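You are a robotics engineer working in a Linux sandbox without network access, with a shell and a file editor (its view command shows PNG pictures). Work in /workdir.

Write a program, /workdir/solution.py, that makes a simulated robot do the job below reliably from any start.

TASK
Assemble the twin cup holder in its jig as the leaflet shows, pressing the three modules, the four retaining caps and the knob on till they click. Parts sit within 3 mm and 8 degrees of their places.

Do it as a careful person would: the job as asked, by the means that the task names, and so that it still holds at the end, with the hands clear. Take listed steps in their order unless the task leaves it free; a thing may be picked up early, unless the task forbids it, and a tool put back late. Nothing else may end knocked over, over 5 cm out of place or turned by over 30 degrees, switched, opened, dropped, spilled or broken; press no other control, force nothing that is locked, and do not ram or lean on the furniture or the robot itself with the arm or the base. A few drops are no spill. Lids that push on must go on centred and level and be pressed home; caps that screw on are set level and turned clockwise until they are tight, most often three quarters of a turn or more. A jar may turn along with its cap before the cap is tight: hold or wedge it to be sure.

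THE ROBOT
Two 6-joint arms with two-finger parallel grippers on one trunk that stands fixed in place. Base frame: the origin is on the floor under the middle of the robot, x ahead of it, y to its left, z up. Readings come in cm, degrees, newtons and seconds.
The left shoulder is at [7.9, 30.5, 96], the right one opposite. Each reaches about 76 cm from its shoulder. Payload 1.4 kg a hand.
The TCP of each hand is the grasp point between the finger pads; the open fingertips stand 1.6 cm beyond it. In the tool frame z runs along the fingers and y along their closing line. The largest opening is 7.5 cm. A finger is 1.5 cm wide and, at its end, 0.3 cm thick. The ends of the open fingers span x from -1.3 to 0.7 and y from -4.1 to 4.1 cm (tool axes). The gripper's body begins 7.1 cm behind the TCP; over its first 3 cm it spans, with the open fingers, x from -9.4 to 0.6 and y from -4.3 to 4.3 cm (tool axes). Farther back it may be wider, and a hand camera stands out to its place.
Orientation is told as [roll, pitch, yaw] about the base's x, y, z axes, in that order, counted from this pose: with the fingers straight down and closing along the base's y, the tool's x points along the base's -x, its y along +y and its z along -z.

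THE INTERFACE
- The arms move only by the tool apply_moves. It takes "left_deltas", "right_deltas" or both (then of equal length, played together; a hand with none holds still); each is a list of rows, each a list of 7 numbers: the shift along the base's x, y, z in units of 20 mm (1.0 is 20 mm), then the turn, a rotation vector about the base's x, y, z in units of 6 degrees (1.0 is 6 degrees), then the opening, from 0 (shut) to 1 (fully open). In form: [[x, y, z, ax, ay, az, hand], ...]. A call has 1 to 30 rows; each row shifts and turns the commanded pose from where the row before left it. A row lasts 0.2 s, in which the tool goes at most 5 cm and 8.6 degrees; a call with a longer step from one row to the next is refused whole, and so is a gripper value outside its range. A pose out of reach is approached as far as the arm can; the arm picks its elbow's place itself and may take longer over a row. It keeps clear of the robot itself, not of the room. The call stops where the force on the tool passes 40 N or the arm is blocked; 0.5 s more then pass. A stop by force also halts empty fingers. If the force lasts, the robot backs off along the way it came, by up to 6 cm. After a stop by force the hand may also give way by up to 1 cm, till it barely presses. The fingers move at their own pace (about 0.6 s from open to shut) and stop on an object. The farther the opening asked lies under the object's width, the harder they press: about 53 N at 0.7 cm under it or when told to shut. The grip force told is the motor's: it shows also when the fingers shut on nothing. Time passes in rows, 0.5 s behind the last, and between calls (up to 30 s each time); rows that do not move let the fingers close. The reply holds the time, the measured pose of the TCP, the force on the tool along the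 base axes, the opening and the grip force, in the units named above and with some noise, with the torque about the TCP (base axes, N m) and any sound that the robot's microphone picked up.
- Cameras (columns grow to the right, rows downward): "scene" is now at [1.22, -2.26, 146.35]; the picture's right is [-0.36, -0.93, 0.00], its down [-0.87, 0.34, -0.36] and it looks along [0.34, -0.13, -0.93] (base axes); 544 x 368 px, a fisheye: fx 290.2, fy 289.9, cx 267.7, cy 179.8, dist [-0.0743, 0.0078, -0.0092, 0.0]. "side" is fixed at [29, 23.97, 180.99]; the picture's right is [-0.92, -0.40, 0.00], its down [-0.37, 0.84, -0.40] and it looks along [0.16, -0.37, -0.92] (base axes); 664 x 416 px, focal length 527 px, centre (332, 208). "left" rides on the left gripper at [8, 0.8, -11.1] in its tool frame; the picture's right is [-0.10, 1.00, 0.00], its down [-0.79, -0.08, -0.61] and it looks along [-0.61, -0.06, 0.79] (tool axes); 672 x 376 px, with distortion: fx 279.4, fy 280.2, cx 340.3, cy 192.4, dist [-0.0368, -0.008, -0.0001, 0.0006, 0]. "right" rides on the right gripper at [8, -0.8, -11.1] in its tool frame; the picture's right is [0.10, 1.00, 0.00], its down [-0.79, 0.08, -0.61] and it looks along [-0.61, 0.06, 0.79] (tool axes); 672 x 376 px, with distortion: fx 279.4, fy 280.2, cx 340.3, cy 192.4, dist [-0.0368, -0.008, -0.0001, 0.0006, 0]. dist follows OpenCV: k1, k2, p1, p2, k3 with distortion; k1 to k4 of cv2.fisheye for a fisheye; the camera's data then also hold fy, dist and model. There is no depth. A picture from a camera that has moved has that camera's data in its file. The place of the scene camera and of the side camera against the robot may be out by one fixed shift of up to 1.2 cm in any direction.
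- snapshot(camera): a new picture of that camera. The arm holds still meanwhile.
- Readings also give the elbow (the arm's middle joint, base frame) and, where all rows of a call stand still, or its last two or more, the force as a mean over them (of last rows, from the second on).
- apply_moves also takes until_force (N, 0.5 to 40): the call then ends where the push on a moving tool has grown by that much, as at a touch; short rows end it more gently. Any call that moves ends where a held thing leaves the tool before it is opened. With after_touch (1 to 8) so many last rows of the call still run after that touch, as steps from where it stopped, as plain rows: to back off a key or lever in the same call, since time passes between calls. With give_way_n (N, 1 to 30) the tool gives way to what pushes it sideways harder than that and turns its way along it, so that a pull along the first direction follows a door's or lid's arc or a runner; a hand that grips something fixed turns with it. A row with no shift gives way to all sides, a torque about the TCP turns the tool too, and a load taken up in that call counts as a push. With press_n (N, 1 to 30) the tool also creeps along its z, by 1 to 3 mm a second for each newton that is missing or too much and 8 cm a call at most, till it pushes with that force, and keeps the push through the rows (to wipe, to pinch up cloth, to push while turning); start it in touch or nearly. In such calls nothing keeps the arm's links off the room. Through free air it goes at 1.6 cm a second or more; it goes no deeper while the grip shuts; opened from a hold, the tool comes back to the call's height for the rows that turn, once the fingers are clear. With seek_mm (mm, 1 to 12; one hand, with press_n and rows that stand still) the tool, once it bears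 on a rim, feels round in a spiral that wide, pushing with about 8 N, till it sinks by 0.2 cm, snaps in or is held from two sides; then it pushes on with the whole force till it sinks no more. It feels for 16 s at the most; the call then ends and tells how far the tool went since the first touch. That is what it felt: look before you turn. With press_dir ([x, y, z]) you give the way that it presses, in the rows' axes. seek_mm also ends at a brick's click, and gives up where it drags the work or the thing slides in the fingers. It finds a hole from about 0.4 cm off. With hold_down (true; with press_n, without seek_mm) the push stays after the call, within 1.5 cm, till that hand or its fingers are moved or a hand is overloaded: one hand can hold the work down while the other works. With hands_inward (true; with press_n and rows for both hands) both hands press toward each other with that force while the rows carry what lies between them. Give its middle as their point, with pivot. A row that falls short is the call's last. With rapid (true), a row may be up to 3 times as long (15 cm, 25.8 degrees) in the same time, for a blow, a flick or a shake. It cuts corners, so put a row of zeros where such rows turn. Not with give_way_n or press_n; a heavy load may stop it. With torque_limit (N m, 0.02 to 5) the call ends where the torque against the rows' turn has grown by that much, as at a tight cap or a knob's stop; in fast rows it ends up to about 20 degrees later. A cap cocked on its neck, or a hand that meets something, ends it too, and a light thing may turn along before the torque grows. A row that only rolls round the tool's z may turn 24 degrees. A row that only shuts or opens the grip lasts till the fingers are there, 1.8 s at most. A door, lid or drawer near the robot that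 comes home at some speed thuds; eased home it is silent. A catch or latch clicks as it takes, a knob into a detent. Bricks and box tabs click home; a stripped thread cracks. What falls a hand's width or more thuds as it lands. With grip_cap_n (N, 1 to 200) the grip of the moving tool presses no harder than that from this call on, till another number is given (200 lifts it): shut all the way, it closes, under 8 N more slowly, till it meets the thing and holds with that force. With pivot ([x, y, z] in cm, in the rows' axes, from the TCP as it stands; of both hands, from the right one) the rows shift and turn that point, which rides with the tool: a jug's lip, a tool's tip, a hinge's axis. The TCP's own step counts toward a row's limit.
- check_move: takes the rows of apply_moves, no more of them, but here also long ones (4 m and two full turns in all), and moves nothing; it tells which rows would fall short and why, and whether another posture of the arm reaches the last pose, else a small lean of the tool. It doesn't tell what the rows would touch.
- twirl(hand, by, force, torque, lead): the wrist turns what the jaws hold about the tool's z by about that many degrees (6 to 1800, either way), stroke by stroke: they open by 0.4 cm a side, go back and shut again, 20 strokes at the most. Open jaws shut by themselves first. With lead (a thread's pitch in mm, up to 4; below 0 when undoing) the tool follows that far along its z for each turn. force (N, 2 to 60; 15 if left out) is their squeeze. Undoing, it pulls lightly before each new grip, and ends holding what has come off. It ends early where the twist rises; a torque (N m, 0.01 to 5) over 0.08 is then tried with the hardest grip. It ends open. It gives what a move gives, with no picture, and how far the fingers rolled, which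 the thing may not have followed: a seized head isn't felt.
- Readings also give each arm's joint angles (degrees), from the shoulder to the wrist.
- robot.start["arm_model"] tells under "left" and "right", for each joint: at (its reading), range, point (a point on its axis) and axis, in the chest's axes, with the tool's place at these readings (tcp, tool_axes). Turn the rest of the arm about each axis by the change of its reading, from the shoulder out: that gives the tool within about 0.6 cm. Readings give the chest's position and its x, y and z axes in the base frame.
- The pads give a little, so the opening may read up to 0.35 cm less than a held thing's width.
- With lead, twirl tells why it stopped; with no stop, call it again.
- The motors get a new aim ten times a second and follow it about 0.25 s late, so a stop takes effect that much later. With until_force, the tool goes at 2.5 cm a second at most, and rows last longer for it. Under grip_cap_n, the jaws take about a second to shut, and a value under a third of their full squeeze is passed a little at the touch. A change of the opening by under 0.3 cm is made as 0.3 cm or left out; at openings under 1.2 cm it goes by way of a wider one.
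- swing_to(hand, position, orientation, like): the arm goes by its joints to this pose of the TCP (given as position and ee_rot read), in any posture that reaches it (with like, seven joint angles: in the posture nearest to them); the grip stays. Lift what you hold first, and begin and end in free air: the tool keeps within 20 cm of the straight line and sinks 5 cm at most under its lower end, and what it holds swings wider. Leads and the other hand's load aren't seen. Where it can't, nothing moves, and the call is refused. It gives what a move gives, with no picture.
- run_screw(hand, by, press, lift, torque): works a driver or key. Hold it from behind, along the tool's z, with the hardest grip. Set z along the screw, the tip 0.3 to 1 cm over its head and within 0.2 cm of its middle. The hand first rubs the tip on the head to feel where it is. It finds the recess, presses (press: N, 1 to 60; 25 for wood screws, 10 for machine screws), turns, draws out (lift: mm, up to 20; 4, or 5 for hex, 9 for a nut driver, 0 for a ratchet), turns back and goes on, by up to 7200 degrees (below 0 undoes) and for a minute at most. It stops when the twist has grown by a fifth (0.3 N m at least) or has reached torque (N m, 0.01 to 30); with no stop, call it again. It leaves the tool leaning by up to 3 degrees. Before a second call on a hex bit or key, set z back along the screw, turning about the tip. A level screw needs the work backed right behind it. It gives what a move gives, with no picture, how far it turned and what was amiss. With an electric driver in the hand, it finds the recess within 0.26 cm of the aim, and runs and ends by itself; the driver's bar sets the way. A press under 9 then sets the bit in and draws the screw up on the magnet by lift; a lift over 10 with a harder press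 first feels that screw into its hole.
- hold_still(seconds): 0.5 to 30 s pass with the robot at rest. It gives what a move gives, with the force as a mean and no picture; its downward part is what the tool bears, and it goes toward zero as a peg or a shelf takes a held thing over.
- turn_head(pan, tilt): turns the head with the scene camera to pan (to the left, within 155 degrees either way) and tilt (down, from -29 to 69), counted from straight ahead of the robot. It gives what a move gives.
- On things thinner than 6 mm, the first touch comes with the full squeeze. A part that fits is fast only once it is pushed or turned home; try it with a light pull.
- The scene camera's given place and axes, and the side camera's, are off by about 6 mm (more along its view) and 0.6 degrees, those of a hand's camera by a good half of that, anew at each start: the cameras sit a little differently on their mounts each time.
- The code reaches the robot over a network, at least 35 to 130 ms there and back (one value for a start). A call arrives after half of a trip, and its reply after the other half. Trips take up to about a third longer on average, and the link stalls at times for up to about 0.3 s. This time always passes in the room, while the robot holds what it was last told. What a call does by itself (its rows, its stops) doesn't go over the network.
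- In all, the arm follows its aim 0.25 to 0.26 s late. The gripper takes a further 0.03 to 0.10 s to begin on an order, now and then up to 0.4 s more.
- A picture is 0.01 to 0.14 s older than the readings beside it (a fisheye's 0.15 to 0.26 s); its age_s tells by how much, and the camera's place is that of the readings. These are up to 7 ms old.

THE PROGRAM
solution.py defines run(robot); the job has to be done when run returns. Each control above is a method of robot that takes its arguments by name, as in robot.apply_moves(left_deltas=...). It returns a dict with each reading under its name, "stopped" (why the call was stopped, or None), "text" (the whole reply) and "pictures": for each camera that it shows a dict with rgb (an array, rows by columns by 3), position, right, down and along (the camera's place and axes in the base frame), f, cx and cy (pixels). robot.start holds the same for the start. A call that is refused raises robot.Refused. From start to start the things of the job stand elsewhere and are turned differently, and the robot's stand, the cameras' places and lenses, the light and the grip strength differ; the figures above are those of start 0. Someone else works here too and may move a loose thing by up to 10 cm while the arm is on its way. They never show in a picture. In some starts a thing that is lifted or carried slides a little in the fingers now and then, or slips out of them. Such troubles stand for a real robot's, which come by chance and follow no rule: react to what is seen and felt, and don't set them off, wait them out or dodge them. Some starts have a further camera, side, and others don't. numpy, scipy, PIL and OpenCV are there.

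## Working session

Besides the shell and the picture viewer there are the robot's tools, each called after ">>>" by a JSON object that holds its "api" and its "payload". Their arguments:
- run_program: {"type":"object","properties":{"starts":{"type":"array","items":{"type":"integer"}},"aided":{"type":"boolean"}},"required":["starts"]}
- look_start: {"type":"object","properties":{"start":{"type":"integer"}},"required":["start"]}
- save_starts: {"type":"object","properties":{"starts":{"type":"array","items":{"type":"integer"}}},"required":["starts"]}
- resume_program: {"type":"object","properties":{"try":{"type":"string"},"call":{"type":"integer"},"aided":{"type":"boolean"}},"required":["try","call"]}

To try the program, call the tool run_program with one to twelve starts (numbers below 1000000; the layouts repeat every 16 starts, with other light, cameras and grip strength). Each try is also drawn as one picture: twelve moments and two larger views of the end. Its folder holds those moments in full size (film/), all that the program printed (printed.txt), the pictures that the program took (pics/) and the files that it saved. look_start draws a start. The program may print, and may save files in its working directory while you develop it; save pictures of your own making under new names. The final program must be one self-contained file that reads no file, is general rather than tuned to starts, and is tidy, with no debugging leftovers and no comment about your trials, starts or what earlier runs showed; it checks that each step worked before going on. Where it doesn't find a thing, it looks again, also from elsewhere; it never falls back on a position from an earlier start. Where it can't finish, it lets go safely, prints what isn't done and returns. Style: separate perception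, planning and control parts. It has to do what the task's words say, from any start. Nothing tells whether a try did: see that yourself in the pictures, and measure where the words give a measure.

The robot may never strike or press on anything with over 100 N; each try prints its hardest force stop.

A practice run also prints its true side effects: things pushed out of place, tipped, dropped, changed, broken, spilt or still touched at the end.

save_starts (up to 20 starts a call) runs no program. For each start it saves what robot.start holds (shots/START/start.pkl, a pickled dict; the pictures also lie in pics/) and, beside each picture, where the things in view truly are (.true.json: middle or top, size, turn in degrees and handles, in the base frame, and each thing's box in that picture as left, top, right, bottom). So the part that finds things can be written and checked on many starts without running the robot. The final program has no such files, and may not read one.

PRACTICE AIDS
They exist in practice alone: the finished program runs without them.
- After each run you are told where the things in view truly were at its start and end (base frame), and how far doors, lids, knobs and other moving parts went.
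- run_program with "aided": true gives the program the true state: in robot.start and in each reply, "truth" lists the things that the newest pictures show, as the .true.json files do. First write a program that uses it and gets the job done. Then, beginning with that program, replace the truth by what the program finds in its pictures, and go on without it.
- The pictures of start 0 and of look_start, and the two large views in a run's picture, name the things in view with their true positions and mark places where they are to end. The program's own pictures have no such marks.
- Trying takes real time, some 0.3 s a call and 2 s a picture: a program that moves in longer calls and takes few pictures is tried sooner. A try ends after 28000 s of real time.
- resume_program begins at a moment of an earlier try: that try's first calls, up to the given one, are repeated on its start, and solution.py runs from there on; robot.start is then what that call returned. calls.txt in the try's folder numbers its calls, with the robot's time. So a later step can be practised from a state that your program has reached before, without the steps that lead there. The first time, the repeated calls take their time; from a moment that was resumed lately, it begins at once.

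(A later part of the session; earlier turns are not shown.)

```bash
cd /workdir/dev; wc -l src/*; cat src/80_fit*
```

```text
   102 src/10_geometry.py
   176 src/20_shapes.py
   147 src/25_robot.py
   218 src/30_parts.py
   191 src/40_edges.py
   129 src/45_search.py
   353 src/47_finding.py
    80 src/50_calibration.py
   102 src/55_world.py
   202 src/57_watch.py
    80 src/58_survey.py
   103 src/60_clearance.py
   183 src/62_grasps.py
   110 src/63_drags.py
    42 src/64_paths.py
    47 src/66_views.py
   247 src/70_arm.py
   174 src/72_hands.py
   190 src/80_fit.py
   261 src/85_handle.py
    70 src/90_job.py
  3207 total
# ======================================================================================
# Control: fitting a held part
# ======================================================================================

DOWN = -Z_AXIS
CLICK_FORCES = (10, 18, 24, 29, 33, 37, 41)


class Fitter:
    """Brings a held part into its place. The arm is soft, so the housing's walls can guide the part."""

    INSET = 0.25        # how far within a pocket's walls a part's corner is dipped
    ASTRIDE = -0.52     # below this offset a cap or the knob is past the tip of its post
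    # For parts that go in level: how well they are aimed, and how deep they are once they have found their way.
    LEVEL = {"mat": (0.15, 0.6), "ring": (0.08, 0.3), "bezel": (0.06, 0.5), "cap": (0.06, 0.3), "knob": (0.06, 0.3),
             "dimmer": (0.06, 0.35), "lamp": (0.06, 0.35), "charger": (0.06, 0.35)}
    # The attempts in which a part goes in corner first.
    TILTED = {"grip finger": range(6), "ring": (0, 1, 3, 4), "dimmer": (2, 5), "lamp": (2, 5), "charger": (2, 5)}

    def __init__(self, hold, move, hands, watcher):
        self.hold, self.arm, self.kind = hold, hold.arm, hold.part.kind
        self.hands, self.watcher, self.space = hands, watcher, hands.space(hold.part)
        self.goal, self.release = move.goal, move.release
        self.mouth, self.clicks, self.presses = lifted(self.goal, self.kind.entry), hands.clicks, 0

    @property
    def clicked(self):
        return self.kind.clicks and self.hands.clicks > self.clicks

    def offset(self, point=(0, 0, 0)):
        """Where a point of the part is, in the part's axes, from where it is as the part enters."""
        return carry(inverse(self.mouth) @ self.hold.now, point) - point

    def above(self, more=0.0):
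        """The tool's pose with the part clear over its place."""
        return lifted(self.mouth, 0.9 + more) @ inverse(self.hold.pose)

    def _close_in(self):
        """Comes down from well above the place, once the housing and the part have shown together."""
        for aside, more in ((0, 3), (0, 6), (6, 4), (-6, 4)):
            stand = shift(*aside * self.watcher.world.housing[:3, 1]) @ self.above(more)
            if self.space.cost(self.arm.hand, stand[None], lift=0.0)[0] >= NEVER:
                continue
            self.hands.travel(self.arm, stand, self.hold)
            anchored, held = self.watcher.over_housing(self.hold, 1.5, 0.8)
            if self.kind.flat and not held:
                raise Setback(f"a {self.kind.name} does not sit in the fingers as it should")
            if anchored:
                if self.space.collides(self.arm.hand, self.above()):
                    raise Setback(f"a {self.kind.name} has slid too far in the fingers")
                self.arm.slide(self.above(2.0 * bool(aside)))
                return
        raise Setback("the housing can't be made out")

    def _hover(self, landing, point, height, tolerance):
        """Brings the part to where the shoulder alone will lower it to a pose."""
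        held = self.hold.pose @ shift(*point)
        start = self.arm.arc(landing @ inverse(self.hold.pose), held[:3, 3], height) @ held
        return self.arm.trim(held, start, tolerance)

    def _touch(self, point, depth, force=1.0):
        """Lowers the part till a point of it is so deep, or till it rests on something."""
        on_tool = carry(self.hold.pose, point)
        self.arm.lower(on_tool, self.offset(point)[2] + depth, force)
        if self.offset(point)[2] > 0.05 - depth / 2:
            self.arm.lower(on_tool, self.offset(point)[2] + depth, force + 1.2)

    def _sink(self, force):
        """Pushes the part straight down to where it is let go."""
        arm, now = self.arm, self.hold.now
        end = lifted(self.goal, self.release - 0.1)
        tools = straight(now, end, 0.45) @ inverse(self.hold.pose)
        arm.push(arm.readings_for(tools), [force * DOWN] * len(tools), self.hold.pose[:3, 3])

    def _sound(self):
        """Rests the part on the housing beside its place: one camera alone can't tell how far away it is."""
        level, point = self.watcher.world.top_level(), self.hold.pose[:3, 3]
        spot = plan_sounding(self.space, self.hold, self.goal, level)
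        if spot is not None:
            high = self.above()[2, 3]
            self.arm.slide(lifted(spot, self.mouth[2, 3] + 0.9 - level) @ inverse(self.hold.pose), 0.15)
            self._hover(spot, np.zeros(3), 0.8, 0.2)
            self.arm.lower(point, self.hold.now[2, 3] - level + 0.2, 2.0)
            self.watcher.resting(self.hold, level)
            self.arm.slide(lifted(self.arm.tool, high - self.arm.tool[2, 3]), 0.2)
            self.arm.slide(self.above(), 0.15)

    def _corners(self):
        """The corners that may go first, those best that the arm reaches with ease, by the fingers and in view."""
        def drawback(signs):
            tool = self.mouth @ self.kind.tilted(signs) @ inverse(self.hold.pose)
            favoured = tool[:3, 0] @ self.mouth[:3, :2] + carry(inverse(self.hold.pose), PAD)[:2] * self.kind.flat
            return self.space.posture_cost(self.arm.hand, tool)[0] - favoured @ signs
        ranked = sorted(self.kind.corners, key=drawback)
        return [np.array(signs) for signs in ranked[:2] if drawback(signs) < drawback(ranked[0]) + 8]

    def _corner_first(self, signs):
        """Dips one corner of the tilted part into the pocket, slides it against the walls and rights it."""
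        arm, way, corner = self.arm, np.r_[signs, 0.0], self.kind.corner(signs)
        dip, weight = (0.4, 0.3) if self.kind.flat else (0.15, 1.0)

        def at(height, share, inset=0.0):
            return self.mouth @ shift(*(height * Z_AXIS - inset * way)) @ self.kind.tilted(signs, share)

        self._hover(at(0.05 - dip, 1, self.INSET), corner, 0.4 + dip, 0.12)
        log(' hover', signs, self.offset(corner) * (*signs, 1))  #dbg
        self._touch(corner, dip)
        inside = -self.offset(corner)[:2] * signs
        log(' touch', self.offset(corner) * (*signs, 1))  #dbg
        if inside.min() < 0.03 or inside.max() > 0.55:
            return
        point, push = carry(self.hold.pose, corner), self.mouth[:3, :3] @ unit(way)
        for force in (2.3, 3.3, 4.3):
            step = arm.wrist_step(point, self.mouth[:3, :2] @ (signs * (inside + 0.03)) + 0.1 * weight * DOWN)
            step[[1, 5]] = max(step[1], 0.05), 0
            forces = np.outer((1.5, 1.5, 2, 2.5), weight * DOWN) + np.outer((0.5, 0.9, 1, 1), force * push)
            arm.push([arm.q + step] * 4, forces, point, 0)
            inside = -self.offset(corner)[:2] * signs
            log(' bias', force, self.offset(corner) * (*signs, 1))  #dbg
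            if inside.max() < 0:
                break
        if inside.min() < -0.7:
            return
        heights = self.offset(corner)[2] - weight * np.array([0.03, 0.08, 0.15, 0.25, 0.4])
        poses = np.array([at(height, share) for height, share in zip(heights, (0.8, 0.6, 0.4, 0.2, 0))])
        arm.push(arm.readings_for(poses @ inverse(self.hold.pose)),
                 3 * weight * DOWN + np.outer((1, 1, 0.9, 0.6, 0.2), min(force, 3) * push), point, 0)
        log(' right', self.offset())  #dbg
        self._sink(1 + 2 * weight)
        log(' sunk', self.offset())  #dbg

    def _level(self, aside):
        """Lowers the level part, aimed so far aside, and stirs it if it comes to rest too high."""
        origin, (tolerance, deep) = np.zeros(3), self.LEVEL[self.kind.name]
        self._hover(self.mouth @ shift(*aside), origin, 0.35, tolerance)
        log(' hover', self.offset())  #dbg
        self._touch(origin, deep + 0.1)
        log(' touch', self.offset())  #dbg
        for radius in (0.15, 0.25):
            if self.offset()[2] > -deep:
                self.arm.stir(self.hold.pose[:3, 3], radius, 1.5, 0.5 * (self.kind.shape.radius > 6))
                log(' stir', self.offset())  #dbg
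        if 0.2 + self.release - self.kind.entry < self.offset()[2] < -deep:
            self._sink(2.0)
            log(' sunk', self.offset())  #dbg

    def _seen_inside(self):
        """Whether the picture shows the part within its place."""
        self.arm.relax()
        self.watcher.over_housing(self.hold)
        offset = self.offset()
        log(' seen', offset)  #dbg
        return norm(offset[:2]) < (0.7 if offset[2] < -1.2 else 0.35) and offset[2] < -min(0.3, 0.5 * self.kind.entry)

    def _snapped_on(self):
        """Presses a cap or the knob on. Only once it is past its post's tip does it get a push that could flick it."""
        point, home = self.hold.pose[:3, 3], self.goal[2, 3]
        if self.offset()[2] > self.ASTRIDE and not self.arm.press(point, CLICK_FORCES[:1], home):
            self.watcher.over_housing(self.hold)
            log(' astride', self.offset())  #dbg
        if self.clicked or self.offset()[2] > self.ASTRIDE:
            return self.clicked
        self.presses += 1
        return self.arm.press(point, CLICK_FORCES[:self.presses + 1], home) or self.presses == 3

    def insert(self):
        """Tries till the part has gone in, and brings it down to where it may be let go."""
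        self._close_in()
        aside = np.zeros(2)
        for attempt in range(6):
            self.watcher.over_housing(self.hold)
            if not self.kind.flat and attempt % 3 == 0:
                self._sound()
                self.watcher.over_housing(self.hold)
            if attempt in self.TILTED.get(self.kind.name, ()):
                corners = self._corners()
                self._corner_first(corners[attempt % len(corners)])
            else:
                self._level(aside)
            seen = self._seen_inside()
            seen = self.clicked or (seen and (not self.kind.stud or self._snapped_on()))
            log('ATTEMPT', self.kind.name, attempt, 'tilt' if attempt in self.TILTED.get(self.kind.name, ()) else 'level', seen)  #dbg
            if seen:
                if self.offset()[2] > 0.7 + self.release - self.kind.entry and not self.clicked:
                    self._sink(2.0)
                    log(' resunk', self.offset())  #dbg
                return
            aside = -0.1 * unit(self.offset()[:2])
            self.arm.slide(self.above(), 0.2)
        raise Setback(f"a {self.kind.name} won't go into its place")
```

```bash
cd /workdir/runs; awk '/DONE cap/{n++} n>=4' 030_start319/out.txt | cut -c1-150 | sed -n 1,75p; for s in 323 335; do echo "=== $s"; awk '/DONE cap/{n++} n>=4' 030_start$s/out.txt | grep -vE "trim|anchor|held #" | cut -c1-150 | head -70; done
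```

```text
1603 DONE cap
1603 STATE 954 cpu 121.09 MB 403
1603 plan knob right  lean 15 15 cost 4.25 place 0 .00 pad [.00 .00 .85]
1609   locate knob #309  .54 1.00 .30 [-.00 -.02 -.27 .03 .03 -.00]
1613  at [-.03 .00 .20 -.01 .17 -.05]
1614  grip 1.96 2.10
1616   slipped .61 .41
1616   held #310 .61 38 [.00 .00 .00 -.01 .05 -.00]
1628   anchor #311 .75 531 [.04 .03 .06 .07 .15 -.10]
1628   slipped .61 .43
1628   held #312 .61 38 [-.03 .03 -.02 .02 .09 .00]
1630   anchor #313 .79 451 [-.10 .00 -.03 .01 .03 .31]
1630   held #314 .54 37 [-.01 -.00 -.00 .00 .01 .00]
1635     trim [.81 -1.50 .55 .46] [-.06 .46 .30 -2.20 .47 .36]
1636     trim [.00 .41 .48 .00] [-.12 -.16 .71 -.29 .47 .04]
1638   anchor #315 .73 454 [.01 -.11 -.07 -.05 .03 .02]
1638   held #316 .59 37 [.01 .00 .01 .00 .01 .00]
1638   resting .02 -.95
1643   anchor #317 .79 463 [.09 -.08 .09 -.16 .02 -.35]
1643   held #318 .57 37 [-.02 -.00 -.01 -.00 .01 -.00]
1658  hover [-1.13 -.56 -.25]
1659  touch [-1.10 -.94 -.88]
1660   anchor #319 .73 456 [-.06 .11 -.07 -.02 .04 .08]
1660   held #320 .74 38 [-.01 -.01 -.00 -.00 .00 -.00]
1660  seen [-.98 -.93 -.84]
1660 ATTEMPT knob 0 level False
1662   anchor #321 .80 477 [.07 -.00 .01 .06 .02 -.08]
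1662   held #322 .71 38 [.00 -.00 .00 -.00 .01 -.00]
1677  hover [-.57 -1.05 -.40]
1678  touch [-.54 -1.33 -.88]
1679   anchor #323 .60 473 [.02 .15 .02 .07 .18 -.06]
1679   held #324 .74 38 [-.00 -.00 .00 -.00 .01 -.00]
1679  seen [-.41 -1.35 -.90]
1679 ATTEMPT knob 1 level False
1682   anchor #325 .77 478 [-.01 -.13 -.06 -.04 .00 .13]
1682   held #326 .63 38 [.00 .00 .00 .00 .01 .00]
1697  hover [-.44 -.92 .05]
1700  touch [-.26 -1.36 -.82]
1700   anchor #327 .80 471 [-.03 -.08 .03 .02 .04 .03]
1700   held #328 .63 38 [-.01 -.00 -.00 .00 .01 .00]
1700  seen [-.40 -1.31 -.79]
1700 ATTEMPT knob 2 level False
1703   anchor #329 .79 470 [.10 .04 .05 -.01 -.01 .01]
1703   held #330 .68 38 [-.01 .00 -.00 -.00 .00 -.00]
1708     trim [.85 -1.62 -.00 .00] [-.10 .01 1.63 -2.96 .03 .01]
1709   anchor #331 .76 461 [-.12 -.07 -.10 .03 .03 .02]
1709   held #332 .66 38 [.01 .00 .01 .00 .01 .00]
1709   resting -.01 -.96
1714   anchor #333 .77 466 [.06 .03 .06 -.06 -.00 -.03]
1714   held #334 .74 38 [-.02 -.00 -.01 -.00 .01 -.00]
1729  hover [-.80 -.81 -.36]
1730  touch [-.85 -1.01 -.74]
1731   anchor #335 .78 458 [-.08 .14 -.02 -.03 -.00 .18]
1731   held #336 .71 38 [.00 -.00 .01 -.00 .00 -.00]
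1731  seen [-.77 -.94 -.68]
1731 ATTEMPT knob 3 level False
1734   anchor #337 .81 475 [.09 -.07 -.01 .07 .02 -.05]
1734   held #338 .74 38 [.00 .00 .01 -.00 .00 -.00]
1749  hover [-.60 -.98 -.26]
1750  touch [-.52 -1.35 -.89]
1751   anchor #339 .61 482 [.04 .10 .04 .11 .20 -.13]
1751   held #340 .71 38 [.01 -.00 .00 -.00 .01 -.00]
1751  seen [-.42 -1.38 -.90]
1751 ATTEMPT knob 4 level False
1753   anchor #341 .63 488 [.12 -.05 .04 .10 .15 -.05]
1753   held #342 .82 39 [.01 .00 .00 .00 .01 .00]
1769  hover [.09 -1.25 -.31]
1770  touch [.12 -1.45 -.61]
1771   anchor #343 .63 481 [-.07 .06 -.02 .20 .15 .08]
1771   held #344 .71 38 [-.00 -.00 .00 .00 .01 .00]
1771  seen [.16 -1.36 -.55]
1771 ATTEMPT knob 5 level False
1781  set [.24 -.27 -.02 -.01 -.80 -.35]
1784 SETBACK Setback("a knob won't go into its place")
1790   locate knob #345  .78 1.00 .00 [-.39 -.16 .06 .23 .22 .00]
=== 323
1782 DONE cap
1782 STATE 1053 cpu 161.99 MB 399
1825   cand knob .74 .18 [17.52 19.42 -5.11] False
1825   cand knob .40 .03 [-13.93 28.28 -5.19] False
1825   cand knob .35 .11 [32.37 -17.96 -5.03] False
1825   cand knob .34 .06 [-24.33 33.34 -5.23] False
1825   cand knob .29 .07 [10.33 10.50 -4.95] False
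1825   cand knob .18 .02 [-14.06 14.49 -4.97] False
1838   locate knob #363  .88 1.00 .18 [-.01 .03 -.09 .08 -.56 .00]
1838 plan knob right  lean 50 50 cost 10.09 place None .00 pad [.00 .00 .85]
1840   locate knob #364  .79 1.00 .30 [.08 -.03 .03 .18 -.67 -.00]
1843  at [-.02 -.03 -.21 .03 .05 .08]
1844  grip 1.94 2.10
1854  set [-.11 .09 -.09 -.00 .47 .14]
1856 plan knob right  lean 15 15 cost 3.32 place 0 .00 pad [.00 .00 .85]
1863   locate knob #366  .81 1.00 .30 [.11 .29 -.49 .53 -.20 .00]
1866  at [.08 .04 .18 .04 -.05 .10]
1867  grip 1.98 2.10
1892   resting .10 -.96
1911  hover [-1.24 -.14 -.21]
1912  touch [-1.31 -.20 -.38]
1914  sunk [-1.16 -.29 -.95]
1915  seen [-1.23 -.34 -.86]
1915 ATTEMPT knob 0 level False
1931  hover [-1.11 -.44 -.19]
1932  touch [-1.17 -.49 -.46]
1934  sunk [-1.06 -.49 -.99]
1934  seen [-1.14 -.50 -.87]
1934 ATTEMPT knob 1 level False
1938  hover [.03 .10 .37]
1941  touch [.05 -.03 -.07]
1944  stir [.10 .03 -.04]
1948  stir [.05 .01 -.06]
1950  seen [.17 .10 .05]
1950 ATTEMPT knob 2 level False
1957   resting .02 -.96
1977  hover [-1.17 -.37 -.30]
1978  touch [-1.28 -.52 -.78]
1979  seen [-1.15 -.48 -.76]
1979 ATTEMPT knob 3 level False
1996  hover [-1.12 -.42 -.16]
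1997  touch [-1.12 -.59 -.73]
1998  seen [-1.08 -.58 -.65]
1998 ATTEMPT knob 4 level False
2014  hover [-1.09 -.48 -.29]
2015  touch [-1.09 -.68 -.92]
2016  seen [-1.16 -.44 -.62]
2016 ATTEMPT knob 5 level False
2035  set [.04 .13 -.10 -.12 .11 .05]
2038 SETBACK Setback("a knob won't go into its place")
2044   locate knob #403 A .81 1.00 .00 [.10 .43 .05 .07 .49 .00]
2044 plan knob right  lean 20 20 cost 3.36 place 0 .00 pad [.00 .00 .85]
2046   locate knob #405 A .89 1.00 .30 [-.21 -.31 .26 .23 -.73 -.00]
2051  at [.03 -.19 .03 -.02 -.08 -.16]
2052  grip 1.98 2.10
2068   resting .09 -.65
2080  hover [-.03 -.02 .16]
2083  touch [-.05 -.10 -.08]
2087  stir [-.06 -.08 -.06]
2091  stir [-.10 -.12 -.08]
2092  seen [.10 .04 .05]
2092 ATTEMPT knob 0 level False
2101  hover [-.18 .12 .33]
2104  touch [-.20 -.06 -.67]
2105  seen [.01 .04 -.62]
2106  press 10 1.85 [-3.3, -1.1, 10.7] 0 [-.05 4.74 1.75 1.73 .26 -.14]
2108   TEXT heard snap
2108  press 18 1.77 [-2.0, -1.6, 18.6] 1 [-.08 7.49 3.43 3.22 .62 -.20]
2110 ATTEMPT knob 1 level True
2113 DONE knob
=== 335
1775 DONE cap
1775 STATE 1046 cpu 133.63 MB 376
1775 plan knob right  lean 15 15 cost 4.22 place 0 .00 pad [.00 .00 .85]
1781   locate knob #345  .75 1.00 .30 [.04 -.26 .48 -.28 .30 .00]
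1786  at [-.20 -.17 -.44 -.07 .19 -.01]
1787  grip 1.94 2.10
1789   slipped .69 .68
1801   slipped .57 .46
1810   resting -.22 -.97
1824  hover [-.08 .06 .38]
1827  touch [-.23 .06 -.12]
1831  stir [-.21 .14 -.10]
1835  stir [-.24 .16 -.11]
1836  seen [-.56 .50 .68]
1836 ATTEMPT knob 0 level False
1849  hover [-.00 .05 .22]
1852  touch [-.06 .01 .14]
1856  stir [-.05 .01 .18]
1860  stir [-.13 -.02 .16]
1861  seen [-.09 .40 .84]
1861 ATTEMPT knob 1 level False
1874  hover [.02 .01 .15]
1875  touch [.13 -.08 -.50]
1876  sunk [.05 -.09 -.54]
1877  seen [-.05 .00 -.38]
1879  press 10 2.10 [-1.7, -1.3, 10.0] 0 [.05 4.61 2.23 -.25 4.50 .12]
1881  astride [-.06 .13 -.04]
1881 ATTEMPT knob 2 level False
1892   resting .33 -.97
1907  hover [.03 .01 .45]
1910  touch [-.03 .03 -.02]
1914  stir [-.08 .01 -.01]
1918  stir [-.07 .11 .01]
1919  seen [-.02 .38 .50]
1919 ATTEMPT knob 3 level False
1930  hover [-.03 -.01 .31]
1933  touch [.02 -.08 .02]
1937  stir [.01 -.02 .06]
1941  stir [.00 .03 .05]
1942  seen [-.35 -.03 .32]
1942 ATTEMPT knob 4 level False
1950  hover [.01 .12 .48]
1953  touch [.01 .01 .02]
1957  stir [.05 .03 .04]
1961  stir [.00 .02 .02]
1962  seen [.15 .21 .39]
1962 ATTEMPT knob 5 level False
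1972  set [.04 -.17 .04 -.22 .11 -.13]
1975 SETBACK Setback("a knob won't go into its place")
1981   locate knob #383  .79 1.00 .00 [-.38 -.04 .08 -.13 .10 .00]
1981 plan knob right  lean 20 20 cost 4.47 place 0 .00 pad [.00 .00 .85]
1986   locate knob #384  .72 1.00 .30 [.01 .18 .22 -.55 .16 .00]
1992  at [-.09 .13 -.29 .24 .39 .15]
1993  grip 1.94 2.10
2010   resting .25 -.69
2025  hover [.03 -.05 .32]
2028  touch [-.12 -.08 -.71]
2029  seen [-.03 -.01 -.43]
2030  press 10 1.88 [-3.6, -.8, 10.2] 0 [-.06 4.54 2.11 .73 -.01 .02]
2032  astride [-.05 -.00 -.42]
2032 ATTEMPT knob 0 level False
2045  hover [.11 -.12 .32]
2048  touch [.06 -.21 -.02]
2052  stir [-.01 -.22 .00]
2056  stir [.03 -.18 .00]
2057  seen [.04 .30 .78]
2057 ATTEMPT knob 1 level False
2070  hover [.04 -.17 .34]
2073  touch [.06 -.20 -.01]
2077  stir [.08 -.17 -.00]
```

```bash
cd /workdir/dev; cat src/70_arm*
```

```text
# ======================================================================================
# Control: one arm
# ======================================================================================

class Setback(Exception):
    """A step did not work out as planned."""


class Halted(Setback):
    """A move was stopped before its end."""


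class Overreach(Halted):
    """A move led past the end of the arm's reach."""


class Impasse(Exception):
    """The job can't be carried on."""


class Arm:
    """Moves one arm by its joints, aiming past each target by what the joint's friction holds back."""

    def __init__(self, robot, hand):
        self.robot, self.hand = robot, hand
        self.grip, self.trend = MAX_OPENING, np.zeros(6)
        self.friction = np.array([0.37, 1.6, 1.0, 0.85, 0.7, 0.75])
        self.droop, self.lessons = np.array([0.0, -0.3, 0.0, -0.12, 0.0, 0.05]), np.zeros(6)
        self.reply = self.q = self.width = self.aim = None
        self.clicks, self.random = 0, np.random.default_rng(0)
        self._read(robot.start)
        mount = fit_camera_mount(Picture(robot.start["pictures"][hand]), camera_mount(hand), self.width)
        self.calibration = Calibration(hand, mount)

    @property
    def tool(self):
        return self.calibration.tool(self.q, self.trend)

    def _read(self, reply):
        """Takes the joint angles from a reply, refined by the finer figures of the tool's pose."""
        side, angles = SIDE[self.hand], reply[self.hand + "_joint angles"]
        q = np.array([-side * angles[0], angles[1], angles[3], angles[4], side * (angles[5] - 90), side * angles[6]])
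        rotation = Rotation.from_euler("xyz", reply[self.hand + "_ee_rot"], degrees=True).as_matrix() @ FINGERS_DOWN
        points, axes, _, tool = joint_axes(self.hand, q)
        scale = np.repeat([3.0, 1.0], 3)
        slopes = np.c_[np.cross(axes, tool[:3, 3] - points) * DEG, axes] * scale
        error = gap(pose(rotation, reply[self.hand + "_position"]), tool) * scale
        q = q + np.linalg.solve(slopes @ slopes.T + np.eye(6), slopes @ error)
        if self.q is not None:
            self.trend = np.clip(self.trend + np.where(np.abs(q - self.q) > 0.1, (q - self.q) / 0.2, 0), -1, 1)
        self.reply, self.q, self.width = reply, q, reply[self.hand + "_width"]
        self._listen(reply)

    def _listen(self, reply):
        self.clicks += any(sound in str(reply.get("heard", "")) for sound in ("snap", "click"))

    def take_over(self):
        """Sets the robot's commanded pose to where the arm is, so that it is known from here on."""
        self.aim = within_limits(self.q + self.droop, 2)
        tool = forward(self.hand, self.aim)
        angles = Rotation.from_matrix(tool[:3, :3] @ FINGERS_DOWN).as_euler("xyz", degrees=True)
        try:
            self._read(self.robot.swing_to(hand=self.hand, position=tool[:3, 3].tolist(), orientation=angles.tolist(),
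                                           like=list(self.reply[self.hand + "_joint angles"])))
        except self.robot.Refused as refusal:
            log('  REFUSED', refusal)  #dbg
            self.aim = self.q

    def send(self, aims):
        """Commands the joint aims, one a row."""
        rows = []
        for aim in within_limits(aims, 2):
            step = gap(forward(self.hand, aim), forward(self.hand, self.aim))
            count = int(max(norm(step[:3]) / 4.9, norm(step[3:]) / 8.5)) + 1
            rows += [[*(step / count / np.repeat([2, 6], 3)).tolist(), self.grip / MAX_OPENING]] * count
            self.aim = aim
        for first in range(0, len(rows), 30):
            try:
                self._read(self.robot.apply_moves(**{self.hand + "_deltas": rows[first:first + 30]}))
                halt = Halted(self.reply["stopped"]) if self.reply["stopped"] else None
                if not halt and "out of reach" in self.reply["text"]:
                    halt = Overreach("a pose is out of reach")
            except self.robot.Refused as refusal:
                halt = Halted(str(refusal))
            for key in self.reply: (key in ('stopped', 'text', 't', 'truth', 'pictures') or key.startswith(('left_', 'right_', 'chest', 'head ', 'hardest', 'stops so', 'left joints', 'right joints', 'stopped'))) or log('  TEXT', key, self.reply[key])  #dbg
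            if halt:
                log('  HALT', halt, self.aim - self.q)  #dbg
                self.take_over()
                raise halt

    def aims_for(self, targets):
        """The aims that draw the joints through the targets; a joint at rest is left in balance."""
        here, aims = self.q, []
        drag = np.zeros(6)
        for target in targets:
            moving = np.abs(target - here) > 0.02
            drag = np.where(moving, np.sign(target - here), drag)
            here = np.where(moving, target, here)
            aims.append(here + self.droop + drag * self.friction)
        return aims

    def follow(self, targets, rest=1, free=False):
        """Runs through the joint targets, one a row, and rests for some rows. In free air it learns the friction."""
        start, aims = self.q, self.aims_for(targets)
        self.send(aims + aims[-1:] * rest)
        if free and rest:
            lead = self.aim - targets[-1] - self.droop
            path = np.array([start, *targets])
            run = np.sign(lead) * (targets[-1] - path)
            clear = (run.max(0) > 1.0) & (run.min(0) > -0.02) & (np.abs(lead) > 0.1)
            rate = clear * np.maximum(1 / (4 + self.lessons), 0.06)
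            short = np.clip(targets[-1] - self.q, -0.6, 0.6)
            self.friction, self.droop = self.friction + rate * short * np.sign(lead), self.droop + rate * short
            self.lessons += clear

    def glide(self, waypoints, rest=1, pace=1.0, free=False):
        """Moves smoothly through the joint waypoints."""
        path = np.array([self.q, *within_limits(waypoints)])
        tools = forward(self.hand, path)
        steps = gap(tools[1:], tools[:-1])
        rows = np.max([norm(steps[:, :3], axis=1) / 4, norm(steps[:, 3:], axis=1) / 7,
                       np.abs(np.diff(path, axis=0)).max(1) / 7], axis=0) / pace
        marks = np.r_[0, np.cumsum(rows + 1e-6)]
        count = int(marks[-1] + min(2.0, 2 * marks[-1])) + 1
        speed = np.minimum(np.minimum(np.arange(1, count + 1), np.arange(count, 0, -1)), 3)
        places = np.cumsum(speed) / speed.sum() * marks[-1]
        self.follow(np.stack([np.interp(places, marks, joint) for joint in path.T], 1), rest, free)

    def readings_for(self, tools):
        """The joint readings along a way of tool poses, with the play that the way takes up."""
        rough = self.calibration.readings(tools, self.trend)
        trend = np.clip(self.trend + (rough - self.calibration.readings(self.tool, self.trend)) / 0.2, -1, 1)
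        return self.calibration.readings(tools, trend)

    def slide(self, tool, pace=0.3, free=False):
        """Moves the tool straight to a pose."""
        self.glide(self.readings_for(straight(self.tool, tool)), 1, pace, free)

    def rise(self, height):
        """Lifts the tool, and makes up for what the soft joints fall short of that."""
        goal = lifted(self.tool, height)
        self.slide(goal, 0.4)
        for _ in range(2):
            if goal[2, 3] - self.tool[2, 3] > 0.8:
                self.slide(lifted(goal, (goal[2, 3] - self.tool[2, 3]) / 2), 0.4)

    def wrist_step(self, point, offset, yaw=0.0):
        """The step of shoulder and wrist that shifts a point on the tool and turns it about the vertical."""
        points, axes, _, tool = joint_axes(self.hand, self.q + self.calibration.values[9:15])
        slopes = np.c_[np.cross(axes, carry(tool, point) - points) * DEG, axes[:, 2]]
        step = np.zeros(6)
        step[[1, 3, 4, 5]] = np.linalg.solve(slopes[[1, 3, 4, 5]].T, np.r_[offset, yaw])
        return step

    def trim(self, held, goal, tolerance=0.1, tries=8):
        """Brings a frame that rides on the tool to a pose, with the joints that move most finely."""
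        extra = np.zeros(6)
        for _ in range(tries):
            error = gap(goal, self.tool @ held)
            if norm(error[:3]) > 1.0 or norm(error[3:5]) > 1.8:
                self.slide(goal @ inverse(held), 0.15)
                continue
            if np.abs(error[:3] * (1, 1, 0.4)).max() < tolerance and abs(error[5]) < 0.7:
                return True
            step = self.wrist_step(held[:3, 3], error[:3], error[5])
            step *= np.abs(step) > np.array([0, 1.6, 0, 1.2, 1.6, 0]) * tolerance + (0, 0, 0, 0, 0, 0.4)
            start = self.q
            self.send([self.aims_for([start + step])[0] + extra * (extra * step > 0)] * 2)
            log('    trim', step[[1, 3, 4, 5]], self.q - start)  #dbg
            stuck = (step != 0) & (np.abs(self.q - start) < 0.05)
            extra = np.where(stuck, extra * (extra * step > 0) + 0.15 * np.sign(step), 0)
        return False

    def arc(self, tool, point, height):
        """The pose that a tool pose becomes when the shoulder alone raises a point on it by a height."""
        points, axes, _, _ = joint_axes(self.hand, self.calibration.readings(tool) + self.calibration.values[9:15])
        centre = points[1] + self.calibration.values[:3]
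        angle = height / np.cross(axes[1], carry(tool, point) - centre)[2] / DEG
        return shift(*centre) @ pose(turn(axes[1] * angle)) @ shift(*-centre) @ tool

    def lower(self, point, depth, force=0.0):
        """Lowers a point on the tool with the shoulder alone, while friction holds the other joints."""
        step = self.wrist_step(point, -depth * Z_AXIS) * np.eye(6)[1]
        shares = np.linspace(0, 1, int(abs(depth) / 0.3) + 3)[1:]
        self.push([self.q + step * share for share in shares], np.outer(shares ** 3, -force * Z_AXIS), point)

    def push(self, targets, forces, point, rest=1):
        """Runs through the joint targets while a point on the tool puts the forces (N) on what it touches."""
        aims = [aim + torques_for(self.hand, q, force, carry(forward(self.hand, q), point)) / STIFFNESS
                for aim, q, force in zip(self.aims_for(targets), targets, forces)]
        self.send(aims + aims[-1:] * rest)

    def stir(self, point, radius, force, yaw=0.0):
        """Rubs a point on the tool round in a widening circle with the wrist, while it presses down."""
        angles = np.arange(1, 17) * 45.0 + self.random.uniform(0, 360)
        sizes = np.interp(np.arange(16), (0, 10, 14, 15), (0.4, 1, 1, 0))
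        steps = [self.wrist_step(point, rot(2, angle) @ X_AXIS * radius * size, yaw * size * np.sin(0.6 * angle * DEG))
                 for angle, size in zip(angles, sizes)]
        targets = self.q + np.array(steps) * (0, 0, 0, 1, 1, 1) + np.outer(np.arange(1, 17), np.eye(6)[1]) * 0.025
        self.push(targets, [-force * Z_AXIS] * len(targets), point)

    def press(self, point, forces, home):
        """Presses down with a point on the tool, harder and harder, till something clicks; tells whether it did.

        It gives up once the point has sunk past the level at which the click is due.
        """
        before, last = self.clicks, 3.0
        try:
            for force in forces:
                target = self.q + self.wrist_step(point, -0.1 * Z_AXIS) * np.eye(6)[1]
                self.push([target] * 3, np.outer(np.linspace(last, force, 4)[1:], -Z_AXIS), point)
                last = force
                log(' press', force, carry(self.tool, point)[2] - HOUSING_TOP + 0.022 * force, self.reply[self.hand + '_wrist_force'], self.clicks - before, self.aim - self.q)  #dbg
                if self.clicks > before or carry(self.tool, point)[2] + LINK_GIVE * force < home - 0.6:
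                    break
            self.push([self.q] * 3, np.outer((0.6, 0.3, 0.0), -last * Z_AXIS), point, 0)
            self.relax()
        except Halted:
            pass
        return self.clicks > before

        self.grip = float(np.clip(opening, 0, MAX_OPENING))
        with suppress(Halted):      # the fingers move even if the arm can't hold its aim
            self.send([self.aim])

    def relax(self):
        """Takes all push out of the arm, without moving it."""
        self.send([self.q + self.droop])

    def settle(self):
        """Gives the arm a moment to come to rest."""
        self.send([self.aim] * 6)

    def look(self):
        """A picture from the hand's camera, placed by the calibration."""
        reply = self.robot.snapshot(camera=self.hand)
        self._listen(reply)
        picture = Picture(reply["pictures"][self.hand])
        self.place(picture)
        picture.cover_hand(self.tool, self.width)
        return picture

    def place(self, picture):
        picture.pose = self.tool @ self.calibration.camera()
```

```bash
cd /workdir/dev; cat calls.py; cat src/25_robot*; cat src/57_watch*
```

```text
"""python calls.py RUN t0 t1 [every]: readings of the calls in a time span"""
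from dv import *
L=rec.load('/workdir/runs/'+sys.argv[1]); t0,t1=map(float,sys.argv[2:4]); ev=int(sys.argv[4]) if len(sys.argv)>4 else 1; k=0
for n,kw,r,t in L:
    if 't' in r and t0<=r['t']<=t1:
        k+=1
        if (k-1)%ev: continue
        h='left' if 'left_deltas' in kw or kw.get('hand',kw.get('camera'))=='left' else 'right'
        rows=np.array(kw.get(h+'_deltas',[[0]*7]))
        print(f"{r['t']:.0f}",n[:5],h[0],len(rows),np.round(rows[:,:6].sum(0)*np.repeat([2,6],3),1),r[h+'_position'],r[h+'_joint angles'],r[h+'_wrist_force'],r[h+'_width'],(r['stopped'] or '')[:70])
# ======================================================================================
# Models: the robot
# ======================================================================================
# Joints are counted alike for both arms: azimuth, shoulder, elbow, wrist pitch, wrist side, roll.

HANDS = ("left", "right")
SIDE = {"left": 1, "right": -1}
BASE = {hand: np.array([6.0, 30.0 * side, 96.0]) for hand, side in SIDE.items()}
SHOULDER_OUT, UPPER_ARM, FOREARM, WRIST, HAND, TCP_OUT = 2.0, 26.4, 25.22, 7.4, 16.64, 4.39
ELBOW_STRAIGHT = 13.79
JOINT_LOW = np.array([-148, -88, ELBOW_STRAIGHT, -88, -88, -118.0])
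JOINT_HIGH = np.array([148, 118, 175, 88, 88, 118.0])
STIFFNESS = np.array([80, 80, 80, 10, 10, 10.0]) * DEG      # N m per degree
LINK_GIVE = 0.022                                           # cm per N that the links yield, unseen by the readings
FINGERS_DOWN = np.diag([-1.0, 1.0, -1.0])
MAX_OPENING = 7.5
TIP = np.array([0.05, 0.0, 1.6])                            # middle of the fingertips, in the tool frame
TIP_EDGE = np.array([0.55, 0.0, 1.58])                      # their edge that touches first when the hand leans
PAD = np.array([0.05, 0.0, 1.2])                            # where the fingertips pinch a part


def links(hand, q):
    """Shoulder, elbow, pitch joint and wrist centre, the frame of the wrist link, and the tool's pose."""
    azimuth, shoulder, elbow, pitch, side, roll = np.moveaxis(np.asarray(q, float), -1, 0)
    plane = rot(2, azimuth)
    p1 = BASE[hand] + plane[..., 0] * SHOULDER_OUT
    p2 = p1 + (plane @ rot(1, shoulder))[..., 2] * UPPER_ARM
    p3 = p2 + (plane @ rot(1, shoulder + elbow - ELBOW_STRAIGHT))[..., 2] * FOREARM
    wrist = plane @ rot(1, shoulder + elbow + pitch - 180)
    p4 = p3 - wrist[..., 2] * WRIST
    palm = wrist @ rot(0, side) @ rot(2, roll)
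    return (p1, p2, p3, p4), wrist, pose(palm @ FINGERS_DOWN, p4 + palm @ np.array([-TCP_OUT, 0, -HAND]))


def forward(hand, q):
    return links(hand, q)[2]


def backward(hand, tool, least_bend=None):
    """Joint angles for a tool pose or a stack of them.

    Out of reach they are NaN or, if the elbow's least bend is given, those that come nearest.
    """
    palm = tool[..., :3, :3] @ FINGERS_DOWN
    centre = tool[..., :3, 3] - palm @ np.array([-TCP_OUT, 0, -HAND]) - BASE[hand]
    azimuth = np.arctan2(centre[..., 1], centre[..., 0]) / DEG
    rest = rot(2, -azimuth) @ palm
    side = np.arcsin(np.clip(-rest[..., 1, 2], -1, 1))
    lean = np.arctan2(rest[..., 0, 2], rest[..., 2, 2])
    roll = np.arctan2(rest[..., 1, 0], rest[..., 1, 1])
    out = np.hypot(centre[..., 0], centre[..., 1]) - SHOULDER_OUT + WRIST * np.sin(lean)
    up = centre[..., 2] + WRIST * np.cos(lean)
    with np.errstate(invalid="ignore"):
        bend = np.arccos((out ** 2 + up ** 2 - UPPER_ARM ** 2 - FOREARM ** 2) / (2 * UPPER_ARM * FOREARM))
    if least_bend is not None:
        bend = np.fmax(bend, least_bend * DEG)
    shoulder = np.arctan2(out, up) - np.arctan2(FOREARM * np.sin(bend), UPPER_ARM + FOREARM * np.cos(bend))
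    elbow = bend + ELBOW_STRAIGHT * DEG
    return np.stack([azimuth * DEG, shoulder, elbow, lean + np.pi - shoulder - elbow, side, roll], -1) / DEG


def within_limits(q, margin=4.0):
    return np.clip(q, JOINT_LOW + margin, JOINT_HIGH - margin)


def joint_axes(hand, q):
    """A point on each joint's axis and its direction, the wrist link's frame, and the tool's pose."""
    (p1, p2, p3, p4), wrist, tool = links(hand, q)
    across = wrist[..., 1]
    axes = np.stack([Z_AXIS + 0 * across, across, across, across, wrist[..., 0], -tool[..., :3, 2]], -2)
    return np.stack([BASE[hand] + 0 * p1, p1, p2, p3, p4, p4], -2), axes, wrist, tool


def torques_for(hand, q, force, point):
    """Joint torques (N m) with which the arm puts that force on a point."""
    points, axes, _, _ = joint_axes(hand, q)
    return (np.cross(point - points, force) * axes).sum(-1) / 100


def weight_torques(hand, q):
    """Rough torques (N m) of the arm's own weight about its joints."""
    points, axes, wrist, tool = joint_axes(hand, q)
    p1, p2, p3, p4 = (points[..., k, :] for k in range(1, 5))
    masses = ((1.47, (p1 + p2) / 2), (0.98, (p2 + p3) / 2), (0.47, p3 - 5.5 * wrist[..., 2]), (0.4, p4),
              (0.6, carry(tool, [-3.4, 0, -8.6])))
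    total = np.zeros(np.shape(q))
    for last, (mass, centre) in enumerate(masses, 2):
        moment = np.cross(centre[..., None, :] - points, -9.81 * mass * Z_AXIS)
        total[..., :last] += (moment * axes).sum(-1)[..., :last] / 100
    return total


def camera_mount(hand):
    """Nominal pose of the hand's camera in the tool frame."""
    angles = [90 + 7.08 * SIDE[hand], -37.56, 4.32 * SIDE[hand]]
    return pose(Rotation.from_euler("zyx", angles, degrees=True).as_matrix(), (8.0, 0.8 * SIDE[hand], -11.1))


def attitude(yaw, lean=0.0, sideways=0.0):
    """Tool axes with the fingers down, turned by yaw and leaning away from the hand's camera."""
    return rot(2, yaw) @ rot(1, -np.asarray(lean, float)) @ rot(0, sideways) @ FINGERS_DOWN


# Outlines of one finger in the tool frame, with the jaws shut: the outer edge of the face toward
# the camera, and the far edge of the gripping face.
FINGER_FRONT = np.array([(0.62, y, z) for y, z in ((0.31, 1.2), (0.49, 0.2), (0.65, -0.8), (0.96, -1.8),
                                                   (1.4, -2.8), (1.81, -3.8), (2.23, -4.8), (2.54, -5.8))])
FINGER_BACK = np.array([(-0.71, 0, 1.19), (-1.24, 0, 0.59), (-1.75, 0, 0.01), (-2.65, 0.07, -0.93),
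                        (-3.41, 0.12, -1.78), (-4.05, 0.16, -2.49)])
FINGER_POINT = np.vstack([FINGER_FRONT[:3], FINGER_BACK[:4], [(x, y, 1.6) for x in (0.6, -0.5) for y in (0, 0.27)],
                          [(0.6, 0, -0.7)]])
FINGER_ROOT = np.vstack([FINGER_FRONT[2:], FINGER_BACK[3:],
                         [(0.6, 0, -0.7), (-5.6, 0.2, -3.0), (-5.6, 1.5, -7.0), (0.6, 0.2, -7.0), (0.6, 2.6, -6.7)]])


def finger_cloud():
    """Points on one shut finger, from its tip to the gripper's body."""
    sections = [(1.6, -0.5, 0.3), (1.2, -0.75, 0.32), (0.7, -1.2, 0.4), (0.1, -1.75, 0.5), (-0.7, -2.6, 0.65),
                (-1.6, -3.8, 0.9), (-2.5, -5.2, 1.3), (-3.4, -7.7, 1.65)]
    points = []
    for z, back, thick in sections:
        points += [(0.62, 0, z), (back, 0, z)]
        points += [(x, thick, z) for x in np.linspace(0.62, back, 3 if z > -1 else 4)]
    return np.array(points)


FINGER_CLOUD = finger_cloud()
BODY_CLOUD = np.array([*itertools.product((-9.4, -6.0, -2.7, 0.6), (-4.3, -1.5, 1.5, 4.3), (-7.1,)),
                       *itertools.product((-9.4, 0.6), (-4.3, 4.3), (-10.0,)),
                       *itertools.product((-9.4,), (-2.0, 0.0, 2.0), (-3.6,)),
                       *((x, y, z) for x, z in ((7.2, -11.5), (8.8, -10.5), (10.0, -12.1)) for y in (-1.9, 0, 1.9)),
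                       (4.0, 0.0, -11.0)])
WRIST_CLOUD = np.array([*itertools.product((-4.0, 10.0), (-3.0, 3.0), (-3.5, 3.5)), (0, -5, 7.4), (0, 5, 7.4)])


def on_both_fingers(points, opening):
    """The points of one shut finger, on either finger at that opening."""
    opened = points + np.multiply.outer(opening, Y_AXIS)[..., None, :] / 2
    return np.stack([opened, opened * (1, -1, 1)], -3)


def finger_points(tools, openings):
    """Points on both fingers, for a tool pose and its opening or for stacks of them."""
    points = on_both_fingers(FINGER_CLOUD, openings)
    return carry(tools, points.reshape(*points.shape[:-3], 2 * len(FINGER_CLOUD), 3))


# ======================================================================================
# Perception: looking with a hand's camera
# ======================================================================================

@dataclass
class Hold:
    """A part in a hand, and its pose in the tool frame."""
    arm: "Arm"
    part: Part
    pose: np.ndarray
    width: float

    def __post_init__(self):
        self.first = self.pose

    def allows(self, where):
        """Whether the part can have slid to that pose in the fingers."""
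        slide = gap(where @ inverse(self.first) @ shift(*PAD), shift(*PAD))
        return norm(slide[:3]) < 2.0 and (norm(slide[3:]) < 15 or not self.part.kind.flat)

    @property
    def now(self):
        return self.arm.tool @ self.pose

    @property
    def firm(self):
        return not self.arm.grip and self.arm.width > 0.5 * self.width


def most_like(kind, found, expected):
    """Of the poses that are alike for the part, the one nearest to the expected pose."""
    if not kind.folds:
        swing = np.cross(expected[:3, 2], found[:3, 2])
        return pose(turn(unit(swing) * np.arctan2(norm(swing), expected[:3, 2] @ found[:3, 2]) / DEG)
                    @ expected[:3, :3], found[:3, 3]) if expected[:3, 2] @ found[:3, 2] > -0.9 else found
    alike = found @ kind.symmetries
    return alike[np.einsum("sij,ij->s", alike[:, :3, :3], expected[:3, :3]).argmax()]


class Watcher:
    """Keeps the world, the holds and the calibrations in step with what the hands' cameras show."""

    def __init__(self, world):
        self.world = world

    @staticmethod
    def _fit_cover(picture, cover, focus, hiders):
        """The bezel's parallel edges are easily mixed up, so its turn and depth are held close if that will do."""
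        starts = cover.pose, Finder(picture).aligned(cover.kind, cover.pose, 1.0)[1]
        for prior in spread_in_view(0.5, 0.1, 0.04, picture.pose[:3, 3], focus, cover.pose[:3, 3]), spread(0.6, 1.0):
            fit = max((fit_edges(picture, cover.kind.shape, start, prior, hiders) for start in starts),
                      key=lambda f: f.support)
            if fit.support > 0.47:
                break
        return fit

    def anchor(self, arm, picture, hiders=(), without=None, doubt=0.3):
        """Places the arm and its picture against the housing, or against the bezel once that covers it."""
        world = self.world
        cover = world.cover(without)
        hiders = list(hiders) + [body for body in world.fitted(without) if body[0] is not KINDS["bezel"].shape]
        shape, truth = (cover.kind.shape, cover.pose) if cover else (HOUSING, world.housing)
        if len(edges_in_view(picture, shape, truth)) < 150 or unit(picture.pose[:3, 3] - truth[:3, 3])[2] < 0.15:
            return False
        if cover:
            fit = self._fit_cover(picture, cover, carry(arm.tool, PAD), hiders)
        else:
            fit = fit_housing(picture, truth, doubt, hiders)
        log('  anchor', dump('anchor', picture, ('bezel' if cover else 'H', fit.pose)), fit.support, fit.count, gap(fit.pose, truth))  #dbg
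        foreseen = norm(gap(fit.pose, truth)[:3]) < 0.5
        glimpse = foreseen and fit.count > 50 and fit.support > 0.75
        if not glimpse and (fit.count < 100 or fit.support < (0.45 if cover else 0.5 if foreseen else 0.65)):
            return False
        arm.calibration.learn(arm.q, arm.trend, picture, fit, truth)
        arm.place(picture)
        return True

    def in_hand(self, hold, picture, loose=1.0):
        """Refines a hold, and tells whether the picture shows the part in it."""
        tool, kind = hold.arm.tool, hold.part.kind
        finder, pinch = Finder(picture, [(HOUSING, self.world.housing)]), carry(tool, PAD)
        ray = unit(pinch - finder.eye)

        def prior(shifts, turns, depth):
            """One view tells little of the depth, so that is held close to what it was."""
            return spread_in_view(shifts, turns, depth, finder.eye, pinch, hold.now[:3, 3], tool[:3, :3])

        turns = np.array((2, 3, 2) if kind.flat else (0.15, 0.15, 0.15))
        best = finder.judge(kind, hold.now, prior(np.array([0.15, 0.03, 0.15]) * loose, turns * loose, 0.02), 0.35).fit
        if best.support < (0.6 if kind.name == "bezel" else 0.7) and (kind.flat or loose > 1):
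            closing, up = tool[:3, 1], hold.now[:3, 2]
            if kind.flat:
                frame = pose(np.array([unit(np.cross(closing, up)), closing, up]).T, pinch)
                doubt = np.array([0.5, 0.05, 0.12, 4, 4, 1.3]) * min(loose, 1)
                slipped = finder.scattered(kind.shape, hold.now, frame, doubt, prior((0.4, 0.05, 0.4), (4, 5, 4), 0.3))
            else:
                slack = prior((0.3, 0.03, 0.3), 1.5 * turns, 0.02)
                slipped = max((finder.judge(kind, shift(*slide * np.cross(ray, closing)) @ hold.now, slack, 0.35).fit
                               for slide in (-0.9, -0.45, 0.45, 0.9)),
                              key=lambda f: f.support * min(f.count, best.count + 20))
            log('  slipped', best.support, slipped.support)  #dbg
            if slipped.merit(best.count) > max(best.support + (0.08 if kind.flat else 0.15), 0.5):
                best = slipped
        found = inverse(tool) @ most_like(kind, best.pose, hold.now)
        log('  held', dump('held', picture, (kind.name, best.pose)), best.support, best.count, gap(found, hold.pose))  #dbg
        shown = best.support > (0.45 if kind.flat else 0.35) and hold.allows(found)
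        if shown:
            hold.pose = found
        return shown

    def over_housing(self, hold, loose=0.5, doubt=0.3):
        """Looks at the housing and the held part together, and tells of each whether it shows."""
        picture = hold.arm.look()
        anchored = self.anchor(hold.arm, picture, [(hold.part.kind.shape, hold.now)], hold.part, doubt)
        return anchored, self.in_hand(hold, picture, loose)

    def resting(self, hold, level):
        """Settles how far from the camera a held part is, while it rests on a surface of that level."""
        if self.over_housing(hold)[0]:
            ray = unit(hold.now[:3, 3] - carry(hold.arm.tool, hold.arm.calibration.camera()[:3, 3]))
            along = (level - hold.now[2, 3]) / min(ray[2], -0.25)
            log('  resting', along, ray[2])  #dbg
            if abs(along) < 1.2:
                hold.pose = inverse(hold.arm.tool) @ shift(*ray * along) @ hold.now

    @staticmethod
    def _believe(part, sighting, picture):
        """Takes in a sighting of a loose part. A two-faced part is turned round only on the stronger evidence."""
        kind, where = part.kind, sighting.on_table(picture.pose[:3, 3])
        if kind.two_faced:
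            axis = 1 if kind.flat else 2
            opposed = where[:3, axis] @ part.pose[:3, axis] < -0.5
            lead = part.certainty + sighting.margin * (-1 if opposed else 1)
            where = other_way(kind, where) if opposed and lead > 0 else where
            part.certainty = min(abs(lead), 1.0)
        elif kind.stud:
            alike = turn_between(kind, where, part.pose) < 45
            part.certainty = 0.3 if sighting.score > 0.65 else part.certainty * alike
        part.pose = settled(kind, most_like(kind, where, part.pose))

    @staticmethod
    def _ground(arm, picture, sighting):
        """Corrects the arm's height by a part that is seen to rest on the table."""
        before, doubt = picture.pose, np.r_[sighting.depth_doubt(picture.pose[:3, 3]), 0, 0, 0]
        unsure = np.diag([3, 3, 0.03, 20, 20, 20]) ** 2 + np.outer(doubt, doubt)
        at_rest = settled(sighting.kind, sighting.fit.pose)
        arm.calibration.learn(arm.q, arm.trend, picture, sighting.fit, at_rest, unsure)
        arm.place(picture)
        sighting.fit.pose = picture.pose @ inverse(before) @ sighting.fit.pose

    def locate(self, arm, part):
        """Finds a loose part anew near where it should lie, and its neighbours with it."""
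        world, kind, picture = self.world, part.kind, arm.look()
        anchored = self.anchor(arm, picture, [(p.kind.shape, p.pose) for p in world.loose()])
        finder, others = Finder(picture, world.bodies(part)), [p for p in world.parts if p is not part]
        if part.aloft:
            sighting = finder.nearby(kind, part.pose)
            log('  locate aloft', kind.name, dump('locate', picture, (kind.name, sighting.fit.pose)), sighting.fit.support, gap(sighting.fit.pose, part.pose))  #dbg
            part.pose = most_like(kind, sighting.fit.pose, part.pose)
            return sighting.sound
        found = [finder.on_table(kind, [part.pose, finder.aligned(kind, part.pose, 1.5)[1]]),
                 *finder.find(kind, part.middle, 3.0)]
        if kind.stud and part.certainty >= 0.2 and abs(part.pose[2, 2]) < 0.5:
            found[0].score += 0.2       # seen from above, the flanks of one that lies on its side barely show
        if max(s.score for s in found) < 0.7:
            found += finder.find(kind, part.middle, 4.0, tumbled=True)
        best = max((s for s in found if not any(overlap(kind, s.fit.pose, p) for p in others)),
                   key=lambda s: s.score, default=None)
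        if best: log('  locate', kind.name, dump('locate', picture, (kind.name, best.fit.pose)), 'A' * anchored, best.score, best.margin, part.certainty, gap(most_like(kind, best.fit.pose, part.pose), part.pose))  #dbg
        partly = best and kind.flat and best.fit.support > 0.6 and not finder.sees(kind, part.pose)
        if best is None or best.score < (0.35 if partly else 0.5):
            return False
        if not anchored:
            self._ground(arm, picture, best)
        drift = shift(*best.middle - part.middle)
        self._believe(part, best, picture)
        for other in world.loose():
            if other is not part and not other.aloft and norm(other.middle - part.middle) < 9 + other.kind.shape.radius:
                finder.hiders = world.bodies(other)
                sighting = finder.on_table(other.kind, [other.pose, drift @ other.pose], reach=0.6)
                if sighting.score > 0.65 and norm(sighting.middle - other.middle) < 2:
                    self._believe(other, sighting, picture)
        return True

    def in_sight(self, arm, part):
        """Whether an arm's camera would show most of a part, if that lay where it is thought to."""
        return Finder(arm.look(), self.world.bodies(part)).sees(part.kind, part.pose)

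    def in_place(self, arm, part, place):
        """The step from its place of a part that shows there, else None."""
        picture, kind = arm.look(), part.kind
        self.anchor(arm, picture, [(kind.shape, part.pose)], part)
        goal = most_like(kind, self.world.housing @ kind.places[place], part.pose)
        finder = Finder(picture, [(HOUSING, self.world.housing), *self.world.fitted(part)])
        prior = spread((0.15, 0.15, 0.5), (2, 2, 3)) if kind.flat else spread((0.04, 0.04, 0.5), 1.0)
        best = max((finder.judge(kind, lifted(goal, height), prior, 0.2)
                    for height in np.arange(0, min(kind.entry, 1.7) + 0.1, 0.4)), key=lambda s: s.fit.support)
        step = gap(most_like(kind, best.fit.pose, goal), goal)
        log('  placed', dump('placed', picture, (kind.name, best.fit.pose)), best.score, best.fit.support, best.fit.count, step)  #dbg
        return step if best.sound and norm(step[:2]) < 0.4 and step[2] > -0.6 else None
```

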